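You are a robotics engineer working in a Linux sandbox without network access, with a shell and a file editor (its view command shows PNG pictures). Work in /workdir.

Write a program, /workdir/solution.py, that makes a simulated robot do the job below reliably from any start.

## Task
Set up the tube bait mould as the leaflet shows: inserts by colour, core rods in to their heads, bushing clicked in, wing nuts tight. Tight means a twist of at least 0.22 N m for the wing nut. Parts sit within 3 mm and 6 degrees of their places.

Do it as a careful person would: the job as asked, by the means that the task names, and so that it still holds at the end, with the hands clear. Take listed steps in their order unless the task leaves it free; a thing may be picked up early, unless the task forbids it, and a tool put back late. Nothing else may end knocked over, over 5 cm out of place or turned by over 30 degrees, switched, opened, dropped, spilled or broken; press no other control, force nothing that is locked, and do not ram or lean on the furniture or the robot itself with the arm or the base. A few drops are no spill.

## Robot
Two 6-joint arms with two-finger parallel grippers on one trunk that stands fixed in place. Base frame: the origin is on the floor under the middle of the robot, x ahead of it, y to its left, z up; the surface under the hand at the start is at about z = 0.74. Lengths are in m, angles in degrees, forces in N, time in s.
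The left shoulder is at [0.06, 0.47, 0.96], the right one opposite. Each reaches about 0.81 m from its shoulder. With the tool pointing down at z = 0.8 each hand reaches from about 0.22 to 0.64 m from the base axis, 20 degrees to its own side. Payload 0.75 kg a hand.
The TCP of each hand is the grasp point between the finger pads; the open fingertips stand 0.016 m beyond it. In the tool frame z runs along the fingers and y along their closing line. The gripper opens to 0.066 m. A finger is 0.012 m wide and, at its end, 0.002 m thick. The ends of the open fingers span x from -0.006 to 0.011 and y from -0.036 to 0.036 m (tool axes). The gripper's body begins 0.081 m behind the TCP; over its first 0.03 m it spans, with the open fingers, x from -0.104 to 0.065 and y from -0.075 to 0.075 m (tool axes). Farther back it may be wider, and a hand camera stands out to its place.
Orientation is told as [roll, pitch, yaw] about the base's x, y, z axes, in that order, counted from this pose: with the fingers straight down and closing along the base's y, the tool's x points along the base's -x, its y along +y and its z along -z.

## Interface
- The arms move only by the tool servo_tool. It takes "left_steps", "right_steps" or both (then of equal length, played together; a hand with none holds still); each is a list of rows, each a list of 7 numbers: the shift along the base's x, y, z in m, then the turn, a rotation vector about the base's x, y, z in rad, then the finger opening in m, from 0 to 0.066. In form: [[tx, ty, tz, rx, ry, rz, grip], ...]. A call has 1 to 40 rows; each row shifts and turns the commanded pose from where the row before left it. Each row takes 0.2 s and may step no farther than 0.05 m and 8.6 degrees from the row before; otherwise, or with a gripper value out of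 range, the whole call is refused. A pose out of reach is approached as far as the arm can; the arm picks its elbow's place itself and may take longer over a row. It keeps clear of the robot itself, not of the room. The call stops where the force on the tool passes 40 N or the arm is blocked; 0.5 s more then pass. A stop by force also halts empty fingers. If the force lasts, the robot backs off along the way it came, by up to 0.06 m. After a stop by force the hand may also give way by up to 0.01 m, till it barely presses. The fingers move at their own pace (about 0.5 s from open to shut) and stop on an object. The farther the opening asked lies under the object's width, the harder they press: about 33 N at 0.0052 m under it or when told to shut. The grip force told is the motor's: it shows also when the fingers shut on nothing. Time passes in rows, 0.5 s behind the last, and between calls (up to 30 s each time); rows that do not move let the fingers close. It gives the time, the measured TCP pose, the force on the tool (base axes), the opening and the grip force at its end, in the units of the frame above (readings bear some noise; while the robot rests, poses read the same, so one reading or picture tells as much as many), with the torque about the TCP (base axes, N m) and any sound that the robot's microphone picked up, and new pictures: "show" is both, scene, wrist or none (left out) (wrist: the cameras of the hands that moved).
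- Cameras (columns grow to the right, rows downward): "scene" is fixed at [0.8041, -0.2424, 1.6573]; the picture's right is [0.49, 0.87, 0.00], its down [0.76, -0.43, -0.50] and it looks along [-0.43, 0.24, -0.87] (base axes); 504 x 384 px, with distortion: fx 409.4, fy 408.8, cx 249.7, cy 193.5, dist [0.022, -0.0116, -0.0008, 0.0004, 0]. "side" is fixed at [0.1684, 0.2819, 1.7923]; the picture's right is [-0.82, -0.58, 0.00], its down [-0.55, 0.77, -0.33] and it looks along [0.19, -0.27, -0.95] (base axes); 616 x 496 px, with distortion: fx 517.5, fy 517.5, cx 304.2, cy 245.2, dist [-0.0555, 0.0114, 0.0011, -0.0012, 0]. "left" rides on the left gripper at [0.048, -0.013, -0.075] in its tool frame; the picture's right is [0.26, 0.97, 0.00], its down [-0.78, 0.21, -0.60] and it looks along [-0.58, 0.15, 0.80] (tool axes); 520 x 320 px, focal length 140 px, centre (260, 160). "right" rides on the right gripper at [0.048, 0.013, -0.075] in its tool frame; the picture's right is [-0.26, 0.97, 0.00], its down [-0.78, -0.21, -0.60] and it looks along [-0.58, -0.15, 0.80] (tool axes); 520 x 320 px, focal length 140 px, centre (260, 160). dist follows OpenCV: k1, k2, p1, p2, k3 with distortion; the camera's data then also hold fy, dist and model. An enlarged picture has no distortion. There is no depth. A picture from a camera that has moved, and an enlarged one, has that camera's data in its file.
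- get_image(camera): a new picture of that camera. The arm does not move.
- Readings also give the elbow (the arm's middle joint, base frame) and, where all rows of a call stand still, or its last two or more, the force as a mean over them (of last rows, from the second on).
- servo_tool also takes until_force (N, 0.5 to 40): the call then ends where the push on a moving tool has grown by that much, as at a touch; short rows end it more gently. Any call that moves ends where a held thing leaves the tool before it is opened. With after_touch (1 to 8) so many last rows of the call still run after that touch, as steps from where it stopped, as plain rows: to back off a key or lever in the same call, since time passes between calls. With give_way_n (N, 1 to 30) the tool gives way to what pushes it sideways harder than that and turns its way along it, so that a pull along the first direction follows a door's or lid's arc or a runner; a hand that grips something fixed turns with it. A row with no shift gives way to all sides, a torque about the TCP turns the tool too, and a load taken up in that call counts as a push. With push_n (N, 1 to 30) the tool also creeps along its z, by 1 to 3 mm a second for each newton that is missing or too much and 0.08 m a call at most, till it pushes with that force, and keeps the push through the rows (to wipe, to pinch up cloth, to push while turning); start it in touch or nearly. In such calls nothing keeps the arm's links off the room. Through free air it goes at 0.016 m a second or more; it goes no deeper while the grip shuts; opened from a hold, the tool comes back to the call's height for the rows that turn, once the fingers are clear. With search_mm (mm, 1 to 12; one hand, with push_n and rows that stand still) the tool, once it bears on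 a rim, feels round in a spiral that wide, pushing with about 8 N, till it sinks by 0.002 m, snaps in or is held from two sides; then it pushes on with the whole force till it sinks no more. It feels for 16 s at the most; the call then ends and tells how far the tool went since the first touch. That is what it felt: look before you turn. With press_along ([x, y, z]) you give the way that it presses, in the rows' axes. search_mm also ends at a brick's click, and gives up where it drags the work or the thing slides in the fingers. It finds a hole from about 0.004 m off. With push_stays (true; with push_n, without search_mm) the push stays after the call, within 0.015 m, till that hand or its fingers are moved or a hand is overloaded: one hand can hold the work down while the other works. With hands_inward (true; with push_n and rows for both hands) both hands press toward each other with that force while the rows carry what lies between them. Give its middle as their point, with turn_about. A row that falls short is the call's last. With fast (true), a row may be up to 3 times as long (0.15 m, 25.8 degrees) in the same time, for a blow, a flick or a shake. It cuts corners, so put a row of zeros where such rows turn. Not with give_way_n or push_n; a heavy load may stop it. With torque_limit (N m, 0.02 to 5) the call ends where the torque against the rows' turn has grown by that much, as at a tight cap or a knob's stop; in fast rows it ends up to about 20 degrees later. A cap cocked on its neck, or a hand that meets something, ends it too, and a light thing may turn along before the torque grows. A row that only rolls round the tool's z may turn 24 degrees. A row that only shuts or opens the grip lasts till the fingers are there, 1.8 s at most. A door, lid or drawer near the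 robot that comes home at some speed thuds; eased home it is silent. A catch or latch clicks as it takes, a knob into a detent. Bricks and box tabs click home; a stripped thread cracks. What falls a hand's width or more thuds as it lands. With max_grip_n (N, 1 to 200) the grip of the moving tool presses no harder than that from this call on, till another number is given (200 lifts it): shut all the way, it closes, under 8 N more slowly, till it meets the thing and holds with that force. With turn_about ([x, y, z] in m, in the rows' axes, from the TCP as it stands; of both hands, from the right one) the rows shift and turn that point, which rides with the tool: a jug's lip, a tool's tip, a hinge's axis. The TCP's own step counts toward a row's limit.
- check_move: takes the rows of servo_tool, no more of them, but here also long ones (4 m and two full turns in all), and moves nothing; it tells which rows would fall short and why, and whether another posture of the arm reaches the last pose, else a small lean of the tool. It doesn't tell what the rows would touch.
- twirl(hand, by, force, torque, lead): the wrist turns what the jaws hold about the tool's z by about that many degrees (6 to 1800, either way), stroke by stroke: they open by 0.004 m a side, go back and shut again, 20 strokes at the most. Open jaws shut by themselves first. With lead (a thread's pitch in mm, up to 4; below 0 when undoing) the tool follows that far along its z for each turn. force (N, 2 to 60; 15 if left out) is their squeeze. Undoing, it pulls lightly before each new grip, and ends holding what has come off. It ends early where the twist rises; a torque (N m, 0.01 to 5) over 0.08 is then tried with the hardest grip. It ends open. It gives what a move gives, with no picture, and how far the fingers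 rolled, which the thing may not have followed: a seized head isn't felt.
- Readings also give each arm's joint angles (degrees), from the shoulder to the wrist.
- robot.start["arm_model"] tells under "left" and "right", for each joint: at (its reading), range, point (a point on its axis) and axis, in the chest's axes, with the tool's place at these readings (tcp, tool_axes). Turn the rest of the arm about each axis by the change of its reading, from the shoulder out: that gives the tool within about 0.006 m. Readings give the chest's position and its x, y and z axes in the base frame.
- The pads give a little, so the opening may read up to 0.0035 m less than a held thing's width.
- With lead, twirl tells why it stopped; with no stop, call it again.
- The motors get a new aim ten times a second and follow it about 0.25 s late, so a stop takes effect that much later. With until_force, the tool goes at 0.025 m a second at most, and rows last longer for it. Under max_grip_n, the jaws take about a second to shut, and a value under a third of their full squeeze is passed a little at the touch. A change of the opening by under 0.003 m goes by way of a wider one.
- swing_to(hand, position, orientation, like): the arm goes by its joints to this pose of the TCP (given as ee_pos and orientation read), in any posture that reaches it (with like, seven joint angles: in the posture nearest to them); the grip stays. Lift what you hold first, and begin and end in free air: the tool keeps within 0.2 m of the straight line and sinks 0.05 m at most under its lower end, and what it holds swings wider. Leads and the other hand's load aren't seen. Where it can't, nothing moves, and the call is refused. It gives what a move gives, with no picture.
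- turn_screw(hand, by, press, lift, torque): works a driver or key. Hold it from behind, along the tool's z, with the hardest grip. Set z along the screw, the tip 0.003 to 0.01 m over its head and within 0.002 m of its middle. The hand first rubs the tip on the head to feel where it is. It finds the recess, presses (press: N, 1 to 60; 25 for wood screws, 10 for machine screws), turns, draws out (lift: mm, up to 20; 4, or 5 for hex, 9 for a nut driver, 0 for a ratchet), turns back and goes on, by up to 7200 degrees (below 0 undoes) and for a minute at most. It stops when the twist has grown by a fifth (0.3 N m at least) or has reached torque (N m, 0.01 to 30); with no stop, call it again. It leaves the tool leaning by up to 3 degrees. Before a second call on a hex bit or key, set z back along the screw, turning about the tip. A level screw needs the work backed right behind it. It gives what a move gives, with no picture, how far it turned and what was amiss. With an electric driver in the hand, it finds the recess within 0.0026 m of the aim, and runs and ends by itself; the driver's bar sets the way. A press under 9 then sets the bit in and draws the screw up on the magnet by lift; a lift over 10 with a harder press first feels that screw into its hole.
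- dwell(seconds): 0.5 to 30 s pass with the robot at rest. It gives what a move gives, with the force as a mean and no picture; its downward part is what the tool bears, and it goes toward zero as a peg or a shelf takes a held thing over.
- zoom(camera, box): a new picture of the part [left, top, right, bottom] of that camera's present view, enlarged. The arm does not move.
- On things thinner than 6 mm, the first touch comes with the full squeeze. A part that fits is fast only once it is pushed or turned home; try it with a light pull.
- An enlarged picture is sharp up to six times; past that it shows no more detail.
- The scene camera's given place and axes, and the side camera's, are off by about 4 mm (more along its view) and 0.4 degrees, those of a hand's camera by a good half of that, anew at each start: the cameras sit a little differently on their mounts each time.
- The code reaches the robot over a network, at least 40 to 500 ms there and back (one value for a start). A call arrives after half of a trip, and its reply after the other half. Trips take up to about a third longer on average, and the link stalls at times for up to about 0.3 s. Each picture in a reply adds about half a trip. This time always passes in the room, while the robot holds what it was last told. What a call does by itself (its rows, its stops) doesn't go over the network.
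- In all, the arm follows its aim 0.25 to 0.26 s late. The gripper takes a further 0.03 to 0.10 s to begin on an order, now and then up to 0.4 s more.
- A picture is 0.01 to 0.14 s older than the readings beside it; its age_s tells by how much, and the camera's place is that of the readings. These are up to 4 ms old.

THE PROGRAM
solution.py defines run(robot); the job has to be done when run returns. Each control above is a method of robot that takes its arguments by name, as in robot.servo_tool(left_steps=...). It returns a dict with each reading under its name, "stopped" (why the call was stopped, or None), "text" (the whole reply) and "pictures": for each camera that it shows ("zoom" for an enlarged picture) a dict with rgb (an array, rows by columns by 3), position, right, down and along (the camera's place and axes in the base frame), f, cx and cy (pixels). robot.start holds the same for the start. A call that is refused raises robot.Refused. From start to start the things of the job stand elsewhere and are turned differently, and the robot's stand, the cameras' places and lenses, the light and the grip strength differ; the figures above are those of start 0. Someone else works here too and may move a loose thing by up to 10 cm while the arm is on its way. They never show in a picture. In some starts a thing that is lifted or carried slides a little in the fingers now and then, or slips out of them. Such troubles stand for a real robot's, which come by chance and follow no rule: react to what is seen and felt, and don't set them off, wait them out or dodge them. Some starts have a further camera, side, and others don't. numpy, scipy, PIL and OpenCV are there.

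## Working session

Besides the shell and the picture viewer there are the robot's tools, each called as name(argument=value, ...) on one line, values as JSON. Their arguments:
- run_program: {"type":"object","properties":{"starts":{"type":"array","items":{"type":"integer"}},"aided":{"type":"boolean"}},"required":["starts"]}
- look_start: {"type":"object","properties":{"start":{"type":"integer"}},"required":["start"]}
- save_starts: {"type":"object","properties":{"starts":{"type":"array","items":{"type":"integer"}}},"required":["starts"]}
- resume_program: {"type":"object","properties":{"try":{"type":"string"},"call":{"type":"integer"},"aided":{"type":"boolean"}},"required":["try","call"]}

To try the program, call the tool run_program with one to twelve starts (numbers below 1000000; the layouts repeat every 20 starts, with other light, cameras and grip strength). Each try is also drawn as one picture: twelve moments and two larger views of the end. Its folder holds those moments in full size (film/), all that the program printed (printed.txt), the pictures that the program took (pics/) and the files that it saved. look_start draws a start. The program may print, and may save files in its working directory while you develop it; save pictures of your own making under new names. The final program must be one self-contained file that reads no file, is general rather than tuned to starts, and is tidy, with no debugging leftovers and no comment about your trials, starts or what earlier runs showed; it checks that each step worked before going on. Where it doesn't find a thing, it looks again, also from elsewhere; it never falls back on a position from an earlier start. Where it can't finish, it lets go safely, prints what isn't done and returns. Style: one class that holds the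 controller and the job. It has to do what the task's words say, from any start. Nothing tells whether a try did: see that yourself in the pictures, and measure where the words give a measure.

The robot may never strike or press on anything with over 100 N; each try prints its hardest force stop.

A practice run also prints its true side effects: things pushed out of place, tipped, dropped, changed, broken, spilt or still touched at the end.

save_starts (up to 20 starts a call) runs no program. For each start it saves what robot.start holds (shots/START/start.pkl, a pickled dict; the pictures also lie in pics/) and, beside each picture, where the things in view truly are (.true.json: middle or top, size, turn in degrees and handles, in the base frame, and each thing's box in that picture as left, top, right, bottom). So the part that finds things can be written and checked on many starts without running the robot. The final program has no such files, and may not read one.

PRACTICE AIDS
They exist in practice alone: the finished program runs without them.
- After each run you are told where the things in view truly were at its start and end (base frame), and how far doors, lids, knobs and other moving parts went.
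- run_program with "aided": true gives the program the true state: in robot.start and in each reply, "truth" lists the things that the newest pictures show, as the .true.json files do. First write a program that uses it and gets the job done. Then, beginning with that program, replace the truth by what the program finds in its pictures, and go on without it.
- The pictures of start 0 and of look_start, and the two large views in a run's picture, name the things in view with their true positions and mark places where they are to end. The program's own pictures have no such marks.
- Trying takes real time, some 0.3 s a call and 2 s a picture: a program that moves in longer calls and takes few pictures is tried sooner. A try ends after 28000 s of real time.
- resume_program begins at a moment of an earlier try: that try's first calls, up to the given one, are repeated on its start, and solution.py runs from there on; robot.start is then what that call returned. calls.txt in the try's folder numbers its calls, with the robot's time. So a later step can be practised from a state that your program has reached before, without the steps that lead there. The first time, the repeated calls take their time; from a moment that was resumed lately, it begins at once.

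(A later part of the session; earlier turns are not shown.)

View /workdir/v/scenes0.png

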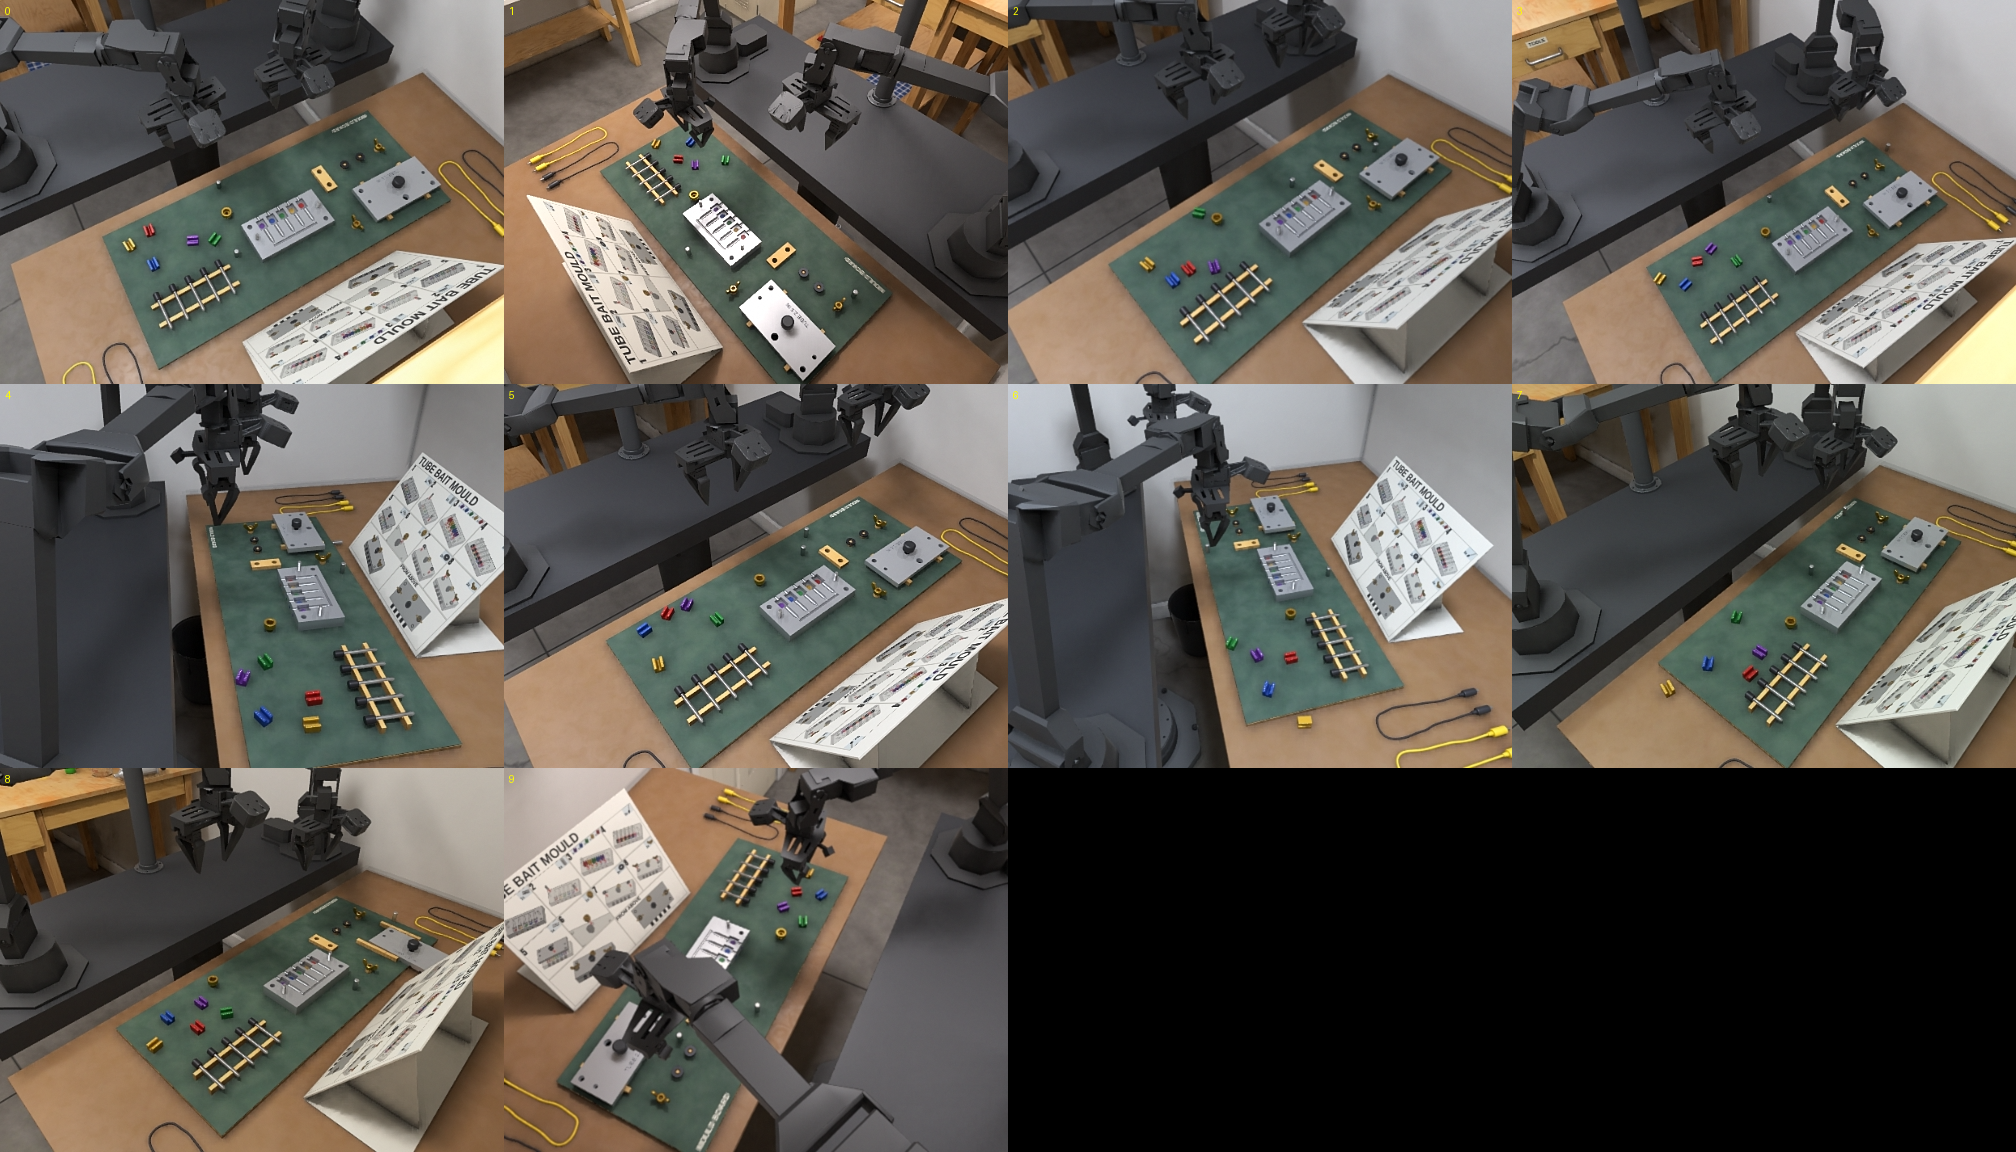

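View /workdir/v/scenes1.png

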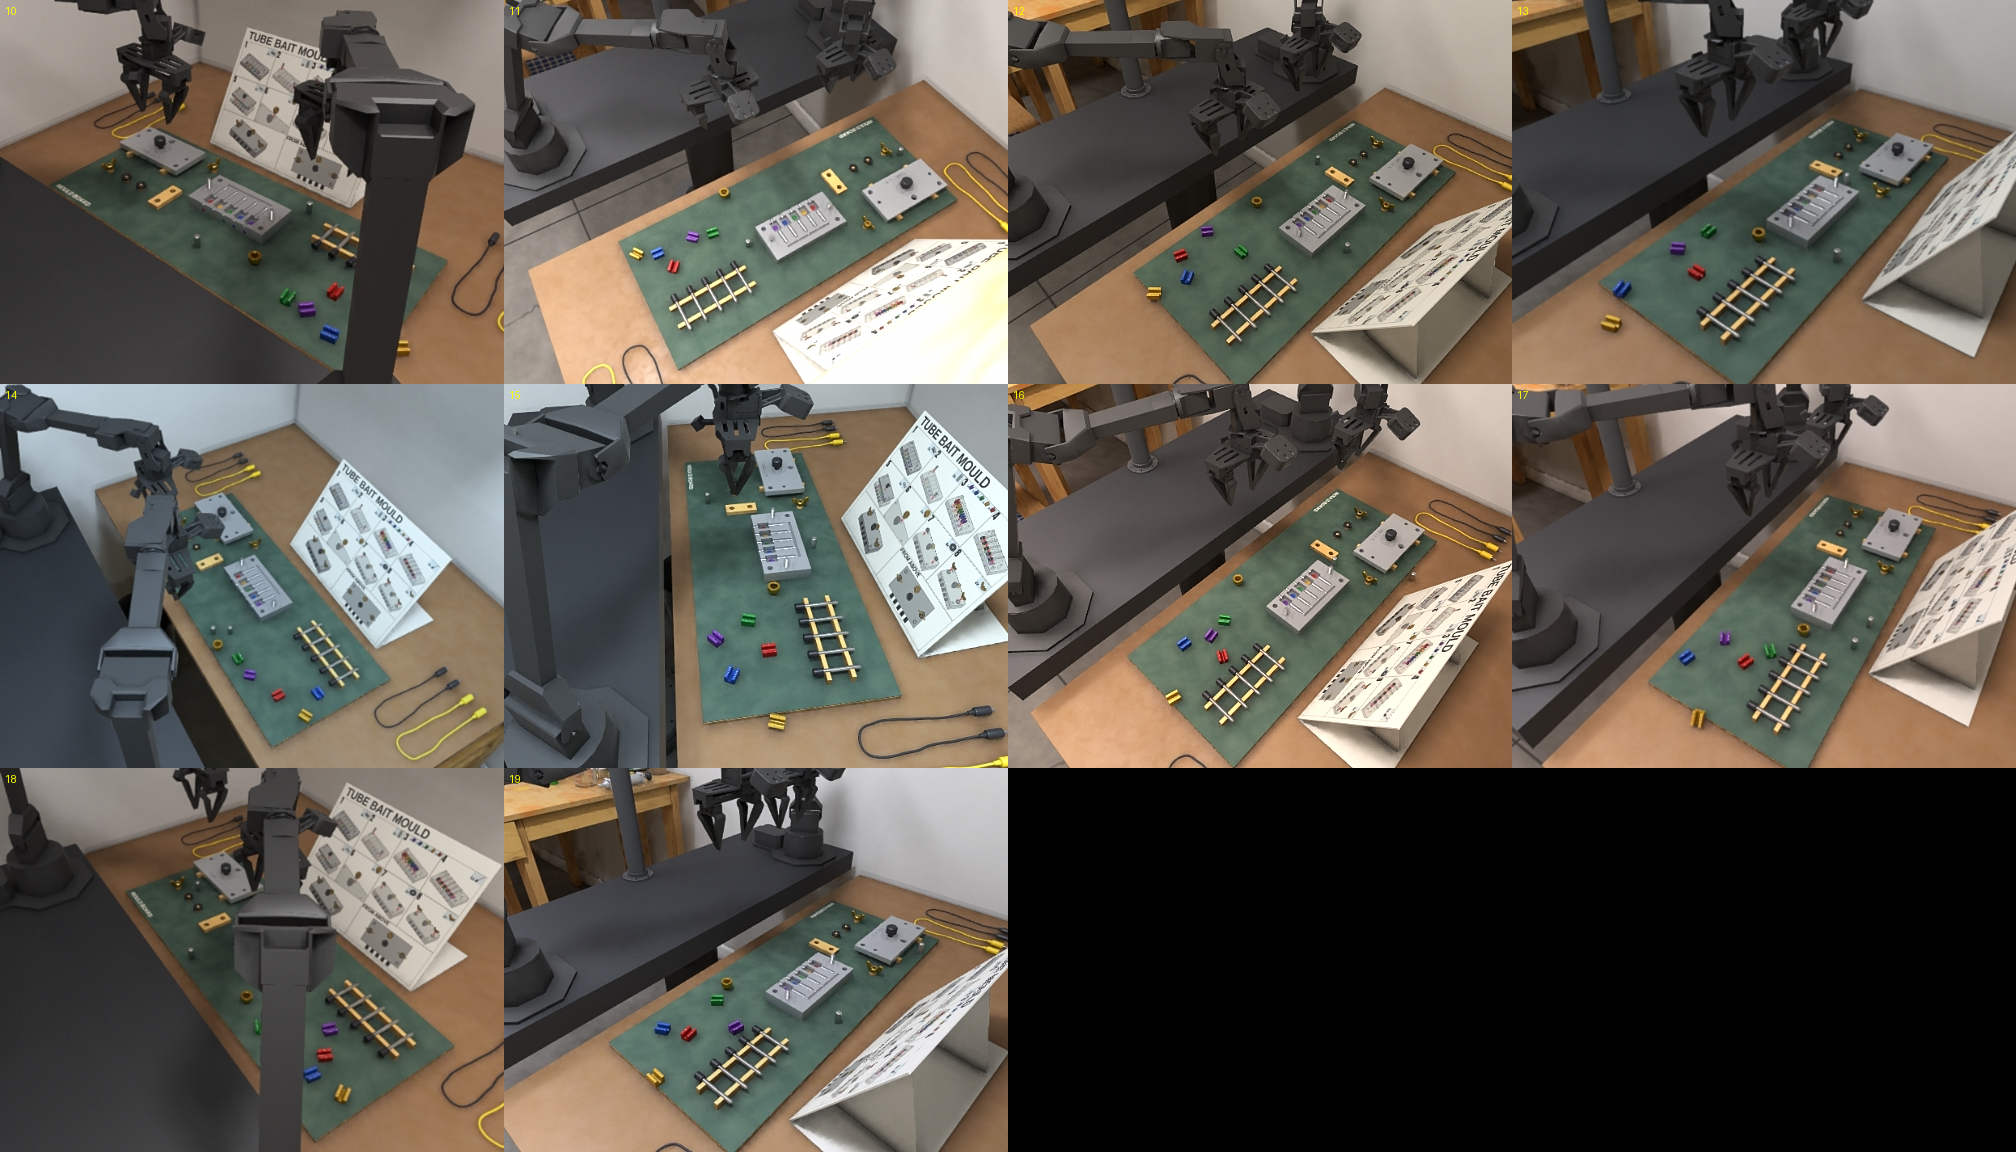

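```bash
cd /workdir; cat > v/tab.py <<'EOF'
import json,glob
for s in range(20):
    T={}
    for f in glob.glob(f'shots/{s}/pics/*.true.json'):
        for t in json.load(open(f))['things']:
            T[(t['name'],tuple(t['centre']))]=t
    print('---',s)
    rods=[t for t in T.values() if t['name']=='core rod']
    rods.sort(key=lambda t:-t['centre'][1])
    print('  rods',len(rods),rods[0]['centre'],rods[-1]['centre'],rods[0]['yaw'],rods[0]['tilt'])
    print('  '+'; '.join(f"{t['name'].replace(' skirt insert','').replace('clamp ','').replace('guide ','').replace('tube mould ','').replace('sprue ','')} {t['centre'][0]:.3f} {t['centre'][1]:.3f} {t['centre'][2]:.3f} y{t['yaw']:.0f}"+(f" T{t['tilt']}" if t['tilt'] else '') for k,t in sorted(T.items()) if t['name']!='core rod'))
EOF
python3 v/tab.py
```

```text
--- 0
  rods 5 [0.526, -0.14, 0.765] [0.526, -0.292, 0.765] -90.0 90
  blue 0.415 -0.270 0.759 y-90; washer 0.410 0.275 0.761 y-90; washer 0.410 0.325 0.761 y-90; gold 0.344 -0.300 0.759 y-83; green 0.430 -0.119 0.759 y-153; pin 0.303 -0.042 0.766 y-22; pin 0.489 -0.092 0.766 y-31; purple 0.407 -0.166 0.759 y-25; red 0.331 -0.245 0.759 y-95; bushing 0.385 -0.063 0.762 y37; lid 0.535 0.340 0.784 y-90
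--- 1
  rods 5 [0.476, -0.19, 0.765] [0.476, -0.342, 0.765] -90.0 90
  blue 0.310 -0.307 0.759 y110; washer 0.360 0.225 0.761 y-90; washer 0.360 0.275 0.761 y-90; gold 0.394 -0.371 0.759 y-54; green 0.276 -0.179 0.759 y-46; pin 0.312 0.342 0.766 y-63; pin 0.537 -0.005 0.766 y-32; purple 0.354 -0.225 0.759 y144; red 0.379 -0.276 0.759 y-136; bushing 0.425 -0.132 0.762 y-101; lid 0.485 0.290 0.784 y-90
--- 2
  rods 5 [0.575, -0.19, 0.765] [0.575, -0.342, 0.765] -90.0 90
  blue 0.465 -0.320 0.759 y-90; washer 0.460 0.225 0.761 y-90; washer 0.460 0.275 0.761 y-90; gold 0.399 -0.339 0.759 y98; green 0.359 -0.175 0.759 y-58; pin 0.440 0.051 0.766 y-26; pin 0.497 0.305 0.766 y-145; purple 0.497 -0.237 0.759 y-113; red 0.465 -0.280 0.759 y-90; bushing 0.405 -0.157 0.762 y-79; lid 0.585 0.290 0.784 y-90
--- 3
  rods 5 [0.525, -0.09, 0.765] [0.525, -0.242, 0.765] -90.0 90
  blue 0.393 -0.240 0.759 y-166; washer 0.410 0.325 0.761 y-90; washer 0.410 0.375 0.761 y-90; gold 0.341 -0.285 0.759 y-153; green 0.415 -0.100 0.759 y-90; pin 0.310 0.086 0.766 y-109; pin 0.368 0.523 0.755 y-129; purple 0.345 -0.135 0.759 y-161; red 0.355 -0.184 0.759 y154; bushing 0.394 0.009 0.762 y-77; lid 0.535 0.390 0.784 y-90
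--- 4
  rods 5 [0.525, -0.14, 0.765] [0.525, -0.292, 0.765] -90.0 90
  blue 0.321 -0.253 0.759 y30; washer 0.410 0.275 0.761 y-90; washer 0.410 0.325 0.761 y-90; gold 0.396 -0.282 0.759 y87; green 0.349 -0.131 0.759 y19; pin 0.600 0.143 0.766 y63; pin 0.640 0.296 0.746 y91 T90; purple 0.301 -0.163 0.759 y153; red 0.415 -0.230 0.759 y-90; bushing 0.378 -0.036 0.762 y-87; lid 0.535 0.340 0.784 y-90
--- 5
  rods 5 [0.525, -0.14, 0.765] [0.525, -0.292, 0.765] -90.0 90
  blue 0.320 -0.274 0.759 y7; washer 0.410 0.275 0.761 y-90; washer 0.410 0.325 0.761 y-90; gold 0.412 -0.293 0.759 y71; green 0.394 -0.137 0.759 y-90; pin 0.316 0.206 0.766 y29; pin 0.360 0.153 0.766 y-137; purple 0.318 -0.165 0.759 y-146; red 0.312 -0.212 0.759 y34; bushing 0.368 0.005 0.762 y163; lid 0.535 0.340 0.784 y-90
--- 6
  rods 5 [0.575, -0.19, 0.765] [0.575, -0.342, 0.765] -90.0 90
  blue 0.396 -0.343 0.759 y148; washer 0.460 0.225 0.761 y-90; washer 0.460 0.275 0.761 y-90; gold 0.445 -0.424 0.750 y77 T90; green 0.347 -0.208 0.759 y-34; pin 0.348 0.151 0.766 y38; pin 0.654 -0.034 0.766 y123; purple 0.394 -0.254 0.759 y12; red 0.465 -0.280 0.759 y-90; bushing 0.503 -0.161 0.762 y-71; lid 0.585 0.290 0.784 y-90
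--- 7
  rods 5 [0.476, -0.14, 0.765] [0.476, -0.292, 0.765] -90.0 90
  blue 0.323 -0.288 0.759 y-146; washer 0.360 0.275 0.761 y-90; washer 0.360 0.325 0.761 y-90; gold 0.297 -0.377 0.748 y73; green 0.284 -0.157 0.759 y-153; pin 0.260 0.347 0.766 y23; pin 0.329 0.074 0.766 y138; purple 0.387 -0.198 0.759 y-88; red 0.406 -0.251 0.759 y177; bushing 0.392 -0.097 0.762 y-176; lid 0.485 0.340 0.784 y-90
--- 8
  rods 5 [0.475, -0.191, 0.765] [0.475, -0.343, 0.765] -90.0 90
  blue 0.297 -0.308 0.759 y90; washer 0.360 0.225 0.761 y-90; washer 0.360 0.275 0.761 y-90; gold 0.341 -0.371 0.759 y-173; green 0.377 -0.208 0.759 y148; pin 0.442 0.394 0.766 y61; pin 0.528 0.064 0.766 y111; purple 0.313 -0.227 0.759 y-90; red 0.365 -0.280 0.759 y-90; bushing 0.282 -0.165 0.762 y-36; lid 0.554 0.286 0.772 y-4
--- 9
  rods 5 [0.575, -0.14, 0.765] [0.575, -0.292, 0.765] -90.0 90
  blue 0.375 -0.248 0.759 y158; washer 0.460 0.275 0.761 y-90; washer 0.460 0.325 0.761 y-90; gold 0.435 -0.305 0.759 y-177; green 0.384 -0.146 0.759 y23; pin 0.378 0.124 0.766 y-79; pin 0.494 0.260 0.766 y-101; purple 0.447 -0.166 0.759 y140; red 0.437 -0.228 0.759 y-55; bushing 0.415 -0.082 0.762 y83; lid 0.585 0.340 0.784 y-90
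--- 10
  rods 5 [0.475, -0.19, 0.765] [0.475, -0.342, 0.765] -90.0 90
  blue 0.281 -0.321 0.759 y10; washer 0.360 0.225 0.761 y-90; washer 0.360 0.275 0.761 y-90; gold 0.337 -0.418 0.748 y38; green 0.302 -0.223 0.759 y-82; pin 0.301 -0.007 0.766 y33; pin 0.525 -0.117 0.766 y-19; purple 0.300 -0.264 0.759 y-134; red 0.365 -0.280 0.759 y-90; bushing 0.336 -0.122 0.762 y-172; lid 0.485 0.290 0.784 y-90
--- 11
  rods 5 [0.575, -0.19, 0.765] [0.575, -0.342, 0.765] -90.0 90
  blue 0.419 -0.330 0.759 y-5; washer 0.460 0.225 0.761 y-90; washer 0.460 0.275 0.761 y-90; gold 0.395 -0.373 0.759 y123; green 0.438 -0.193 0.759 y-11; pin 0.485 0.365 0.766 y-139; pin 0.509 -0.134 0.766 y-24; purple 0.423 -0.240 0.759 y134; red 0.469 -0.312 0.759 y47; bushing 0.355 -0.115 0.762 y85; lid 0.585 0.290 0.784 y-90
--- 12
  rods 5 [0.525, -0.14, 0.765] [0.525, -0.292, 0.765] -90.0 90
  blue 0.383 -0.276 0.759 y33; washer 0.410 0.275 0.761 y-90; washer 0.410 0.325 0.761 y-90; gold 0.366 -0.348 0.759 y-46; green 0.415 -0.150 0.759 y-90; pin 0.340 0.207 0.766 y139; pin 0.576 0.021 0.766 y-74; purple 0.316 -0.166 0.759 y144; red 0.328 -0.252 0.759 y161; bushing 0.336 -0.023 0.762 y-27; lid 0.535 0.340 0.784 y-90
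--- 13
  rods 5 [0.475, -0.19, 0.765] [0.475, -0.342, 0.765] -90.0 90
  blue 0.291 -0.389 0.759 y-163; washer 0.360 0.225 0.761 y-90; washer 0.360 0.275 0.761 y-90; gold 0.328 -0.443 0.748 y109; green 0.304 -0.184 0.759 y2; pin 0.433 0.139 0.766 y-44; pin 0.545 -0.092 0.766 y65; purple 0.292 -0.257 0.759 y123; red 0.365 -0.280 0.759 y-90; bushing 0.394 -0.136 0.762 y156; lid 0.485 0.290 0.784 y-90
--- 14
  rods 5 [0.575, -0.19, 0.765] [0.575, -0.342, 0.765] -90.0 90
  blue 0.495 -0.346 0.759 y2; washer 0.460 0.225 0.761 y-90; washer 0.460 0.275 0.761 y-90; gold 0.437 -0.379 0.759 y-155; green 0.378 -0.169 0.759 y0; pin 0.363 -0.068 0.766 y38; pin 0.401 -0.089 0.766 y-102; purple 0.381 -0.224 0.759 y47; red 0.412 -0.304 0.759 y-91; bushing 0.352 -0.114 0.762 y66; lid 0.585 0.290 0.784 y-90
--- 15
  rods 5 [0.475, -0.19, 0.765] [0.475, -0.342, 0.765] -90.0 90
  blue 0.292 -0.322 0.759 y-29; washer 0.360 0.225 0.761 y-90; washer 0.360 0.275 0.761 y-90; gold 0.356 -0.415 0.752 y-111 T37; green 0.337 -0.204 0.759 y72; pin 0.288 0.197 0.766 y121; pin 0.513 -0.009 0.766 y-31; purple 0.270 -0.239 0.759 y39; red 0.365 -0.280 0.759 y-90; bushing 0.399 -0.134 0.762 y115; lid 0.485 0.290 0.784 y-90
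--- 16
  rods 5 [0.476, -0.19, 0.765] [0.476, -0.342, 0.765] -90.0 90
  blue 0.311 -0.294 0.759 y-4; washer 0.360 0.225 0.761 y-90; washer 0.360 0.275 0.761 y-90; gold 0.391 -0.391 0.759 y165; green 0.332 -0.188 0.759 y-55; pin 0.416 0.132 0.766 y-128; pin 0.590 0.235 0.755 y-46; purple 0.340 -0.238 0.759 y-168; red 0.397 -0.257 0.759 y-120; bushing 0.274 -0.084 0.762 y3; lid 0.485 0.290 0.784 y-90
--- 17
  rods 5 [0.475, -0.19, 0.765] [0.475, -0.342, 0.765] -90.0 90
  blue 0.269 -0.320 0.759 y167; washer 0.360 0.225 0.761 y-90; washer 0.360 0.275 0.761 y-90; gold 0.368 -0.410 0.754 y15 T51; green 0.403 -0.218 0.759 y46; pin 0.543 -0.115 0.766 y62; pin 0.549 -0.043 0.766 y-130; purple 0.305 -0.239 0.759 y-148; red 0.375 -0.266 0.759 y163; bushing 0.437 -0.137 0.762 y55; lid 0.485 0.290 0.784 y-90
--- 18
  rods 5 [0.475, -0.14, 0.765] [0.475, -0.292, 0.765] -90.0 90
  blue 0.303 -0.255 0.759 y80; washer 0.360 0.275 0.761 y-90; washer 0.360 0.325 0.761 y-90; gold 0.323 -0.314 0.759 y119; green 0.284 -0.117 0.759 y151; pin 0.264 0.131 0.766 y141; pin 0.398 0.344 0.766 y-94; purple 0.394 -0.196 0.759 y-110; red 0.348 -0.236 0.759 y64; bushing 0.299 -0.044 0.762 y-139; lid 0.485 0.340 0.784 y-90
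--- 19
  rods 5 [0.475, -0.19, 0.765] [0.475, -0.342, 0.765] -90.0 90
  blue 0.293 -0.310 0.759 y-62; washer 0.360 0.225 0.761 y-90; washer 0.360 0.275 0.761 y-90; gold 0.380 -0.393 0.759 y-91; green 0.313 -0.177 0.759 y-48; pin 0.541 -0.053 0.766 y75; pin 0.561 0.302 0.766 y92; purple 0.401 -0.209 0.759 y-12; red 0.343 -0.284 0.759 y10; bushing 0.294 -0.128 0.762 y128; lid 0.485 0.290 0.784 y-90
```

```bash
cd /workdir; cat > solution.py <<'EOF'
import numpy as np, os, pickle, time
from scipy.spatial.transform import Rotation as Rot
R0=np.diag([-1.,1,-1])
def Rof(o): return Rot.from_euler('xyz',o,degrees=True).as_matrix()@R0
def run(robot):
    print(os.getcwd(), os.cpu_count(), os.path.exists('/workdir/v/tab.py'))
    st={'r':robot.start}
    cmd={h:[np.array(robot.start[h+'_ee_pos']),Rof(robot.start[h+'_orientation'])] for h in ('left','right')}
    grip={'left':0.066,'right':0.066}
    def go(h,p,o=(0,0,0),show='none',g=None,step=0.03,tail=0):
        if g is not None: grip[h]=g
        p=np.array(p,float);R=Rof(o)
        d=p-cmd[h][0]; w=Rot.from_matrix(R@cmd[h][1].T).as_rotvec()
        n=int(max(1,np.ceil(np.linalg.norm(d)/step),np.ceil(np.degrees(np.linalg.norm(w))/8)))
        rows=[[*(d/n),*(w/n),grip[h]]]*n+[[0,0,0,0,0,0,grip[h]]]*tail
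        t=time.time()
        r=robot.servo_tool(**{h+'_steps':[list(map(float,x)) for x in rows]},show=show)
        cmd[h]=[p,R]
        print(h,'cmd',p,o,'err mm',np.round((np.array(r[h+'_ee_pos'])-p)*1000,1),r[h+'_orientation'],r[h+'_force'],r[h+'_joint angles'],r['clock'],r['stopped'],round(time.time()-t,2))
        return r
    r=go('left',[0.33,0.33,0.95])
    print(r['text'])
    r=go('right',[0.45,0.0,0.95],show='wrist')
    print(r['text'])
    for k in range(3): go('right',[0.45,0.0,0.95])
    r=go('right',[0.47,0.06,0.88],show='wrist')
    r=go('right',[0.47,0.06,0.83],show='wrist')
    for b in ([130,20,390,180],[0,0,260,160],[260,0,520,160],[130,100,390,260]):
        t=time.time()
        z=robot.zoom(camera='right',box=b); print(z['text'],z['pictures']['zoom']['rgb'].shape,time.time()-t, z.keys())
    for k in range(1,9): go('right',[0.47+0.001*k,0.06,0.83])
    for k in range(7,-1,-1): go('right',[0.47+0.001*k,0.06,0.83])
    for k in range(1,9): go('right',[0.47,0.06+0.001*k,0.83])
    for k in range(7,-1,-1): go('right',[0.47,0.06+0.001*k,0.83])
    for k in range(1,9): go('right',[0.47,0.06,0.83+0.001*k])
    for k in range(7,-1,-1): go('right',[0.47,0.06,0.83+0.001*k])
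    r=robot.dwell(seconds=3); print(r['text'])
    go('right',[0.47,0.06,0.83],g=0.0,tail=4,show='both')
    z=robot.zoom(camera='right',box=[200,110,320,200])
EOF
```

```text
(no output)
```

run_program(starts=[0], aided=true)

```text
start 0: the program ran to its end; ended at 72 s after 62 calls; force stops 0; side effects: none; picture: runs/003_start0/film.png
truly, at the start (base frame, m): guide pin middle [0.303, -0.042, 0.766], turned -22.0 degrees; guide pin middle [0.489, -0.092, 0.766], turned -31.0 degrees; red skirt insert middle [0.331, -0.245, 0.759], turned -95.0 degrees; core rod middle [0.526, -0.14, 0.765], turned -90.0 degrees; gold skirt insert middle [0.344, -0.3, 0.759], turned -83.0 degrees; core rod middle [0.526, -0.178, 0.765], turned -90.0 degrees; green skirt insert middle [0.43, -0.119, 0.759], turned -153.0 degrees; core rod middle [0.526, -0.216, 0.765], turned -90.0 degrees; blue skirt insert middle [0.415, -0.27, 0.759], turned -90.0 degrees; core rod middle [0.526, -0.254, 0.765], turned -90.0 degrees; purple skirt insert middle [0.407, -0.166, 0.759], turned -25.0 degrees; core rod middle [0.526, -0.292, 0.765], turned -90.0 degrees; tube mould lid middle [0.535, 0.34, 0.784], turned -90.0 degrees; clamp washer middle [0.41, 0.275, 0.761], turned -90.0 degrees; clamp washer middle [0.41, 0.325, 0.761], turned -90.0 degrees; sprue bushing middle [0.385, -0.063, 0.762], turned 37.0 degrees
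truly, at the end (base frame, m): guide pin middle [0.303, -0.042, 0.766], turned -22.0 degrees; guide pin middle [0.489, -0.092, 0.766], turned -31.0 degrees; red skirt insert middle [0.331, -0.245, 0.759], turned -95.0 degrees; core rod middle [0.526, -0.14, 0.765], turned -90.0 degrees; gold skirt insert middle [0.344, -0.3, 0.759], turned -83.0 degrees; core rod middle [0.526, -0.178, 0.765], turned -90.0 degrees; green skirt insert middle [0.43, -0.119, 0.759], turned -153.0 degrees; core rod middle [0.526, -0.216, 0.765], turned -90.0 degrees; blue skirt insert middle [0.415, -0.27, 0.759], turned -90.0 degrees; core rod middle [0.526, -0.254, 0.765], turned -90.0 degrees; purple skirt insert middle [0.407, -0.166, 0.759], turned -25.0 degrees; core rod middle [0.526, -0.292, 0.765], turned -90.0 degrees; tube mould lid middle [0.535, 0.34, 0.784], turned -90.0 degrees; clamp washer middle [0.41, 0.275, 0.761], turned -90.0 degrees; clamp washer middle [0.41, 0.325, 0.761], turned -90.0 degrees; sprue bushing middle [0.385, -0.063, 0.762], turned 37.0 degrees
.0, 50.9] 54.0 None 1.0
right cmd [0.47  0.06  0.837] (0, 0, 0) err mm [-56.6 -90.7  79.3] [-1.1, 0.9, 0.2] [-0.1, 0.6, -3.6] [51.2, 50.4, 0.0, 37.6, 0.0, 93.5, 50.9] 55.0 None 0.94
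right cmd [0.47  0.06  0.838] (0, 0, 0) err mm [-56.7 -90.6  79.2] [-1.0, 0.8, 0.2] [1.1, 2.7, -3.3] [51.2, 50.3, 0.0, 37.5, 0.0, 93.5, 50.9] 56.1 None 1.51
right cmd [0.47  0.06  0.837] (0, 0, 0) err mm [-56.6 -90.6  80.6] [-1.0, 0.8, 0.2] [5.6, 5.7, -1.3] [51.2, 50.3, 0.0, 37.5, 0.0, 93.5, 50.9] 57.2 None 0.97
right cmd [0.47  0.06  0.836] (0, 0, 0) err mm [-56.6 -90.5  82. ] [-1.0, 0.8, 0.2] [7.1, 9.2, -0.2] [51.2, 50.3, 0.0, 37.5, 0.0, 93.5, 50.9] 58.3 None 1.0
right cmd [0.47  0.06  0.835] (0, 0, 0) err mm [-56.2 -90.1  83. ] [-0.8, 0.7, 0.2] [10.1, 12.3, 1.9] [51.2, 50.2, 0.0, 37.6, 0.0, 93.3, 50.9] 59.4 None 0.98
right cmd [0.47  0.06  0.834] (0, 0, 0) err mm [-56.5 -90.8  80.6] [-1.0, 0.8, 0.2] [10.6, 14.8, 0.7] [51.2, 50.2, 0.0, 38.3, 0.0, 92.8, 50.9] 60.4 None 0.97
right cmd [0.47  0.06  0.833] (0, 0, 0) err mm [-56.4 -90.7  81.7] [-1.0, 0.8, 0.2] [10.6, 14.3, 0.9] [51.2, 50.1, 0.0, 38.4, 0.0, 92.7, 50.9] 61.5 None 1.44
right cmd [0.47  0.06  0.832] (0, 0, 0) err mm [-56.2 -90.5  82.7] [-0.9, 0.7, 0.2] [8.5, 10.6, 0.3] [51.2, 50.1, 0.0, 38.5, 0.0, 92.6, 50.9] 62.6 None 0.98
right cmd [0.47  0.06  0.831] (0, 0, 0) err mm [-55.9 -90.1  82.9] [-0.8, 0.6, 0.2] [10.1, 11.4, 1.3] [51.2, 50.1, 0.0, 38.7, 0.0, 92.3, 50.9] 63.7 None 0.94
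right cmd [0.47 0.06 0.83] (0, 0, 0) err mm [-56.4 -90.6  80.9] [-0.9, 0.8, 0.2] [9.5, 13.3, 0.7] [51.2, 50.0, 0.0, 39.3, 0.0, 91.9, 50.9] 64.8 None 1.0
clock: 68.6
left_ee_pos: [0.328, 0.3317, 0.9501]
left_orientation: [-0.3, 0.2, 0.0]
left_force: [0.8, -0.7, -0.5]
left_mean force: [0.55, -0.44, -0.2]
left_ft_torque: [0.01, 0.03, 0.02]
left_width: 0.0663
left_grasp_force: 0.1
left_joint angles: [27.1, -6.6, 0.0, 119.2, 0.4, 67.5, 26.9]
left_elbow: [0.0818, 0.46, 1.2636]
right_ee_pos: [0.4135, -0.0308, 0.9115]
right_orientation: [-0.9, 0.7, 0.2]
right_force: [9.4, 11.2, 0.6]
right_mean force: [9.95, 12.37, 0.92]
right_ft_torque: [-0.15, 0.1, 0.02]
right_width: 0.0658
right_grasp_force: 0.0
right_joint angles: [51.2, 49.9, 0.0, 39.4, 0.0, 91.8, 50.9]
right_elbow: [0.2287, -0.2601, 1.1086]
chest position: [0.0001, -0.0002, 0.9601]
chest axes: [[1.0, 0.0, 0.0], [0.0, 1.0, 0.0], [0.0, 0.0, 1.0]]
right cmd [0.47 0.06 0.83] (0, 0, 0) err mm [-56.6 -91.4  79.7] [-1.0, 0.7, 0.2] [1.7, 1.5, -2.7] [51.2, 49.8, 0.0, 39.9, 0.0, 91.5, 50.9] 71.1 None 3.63
```

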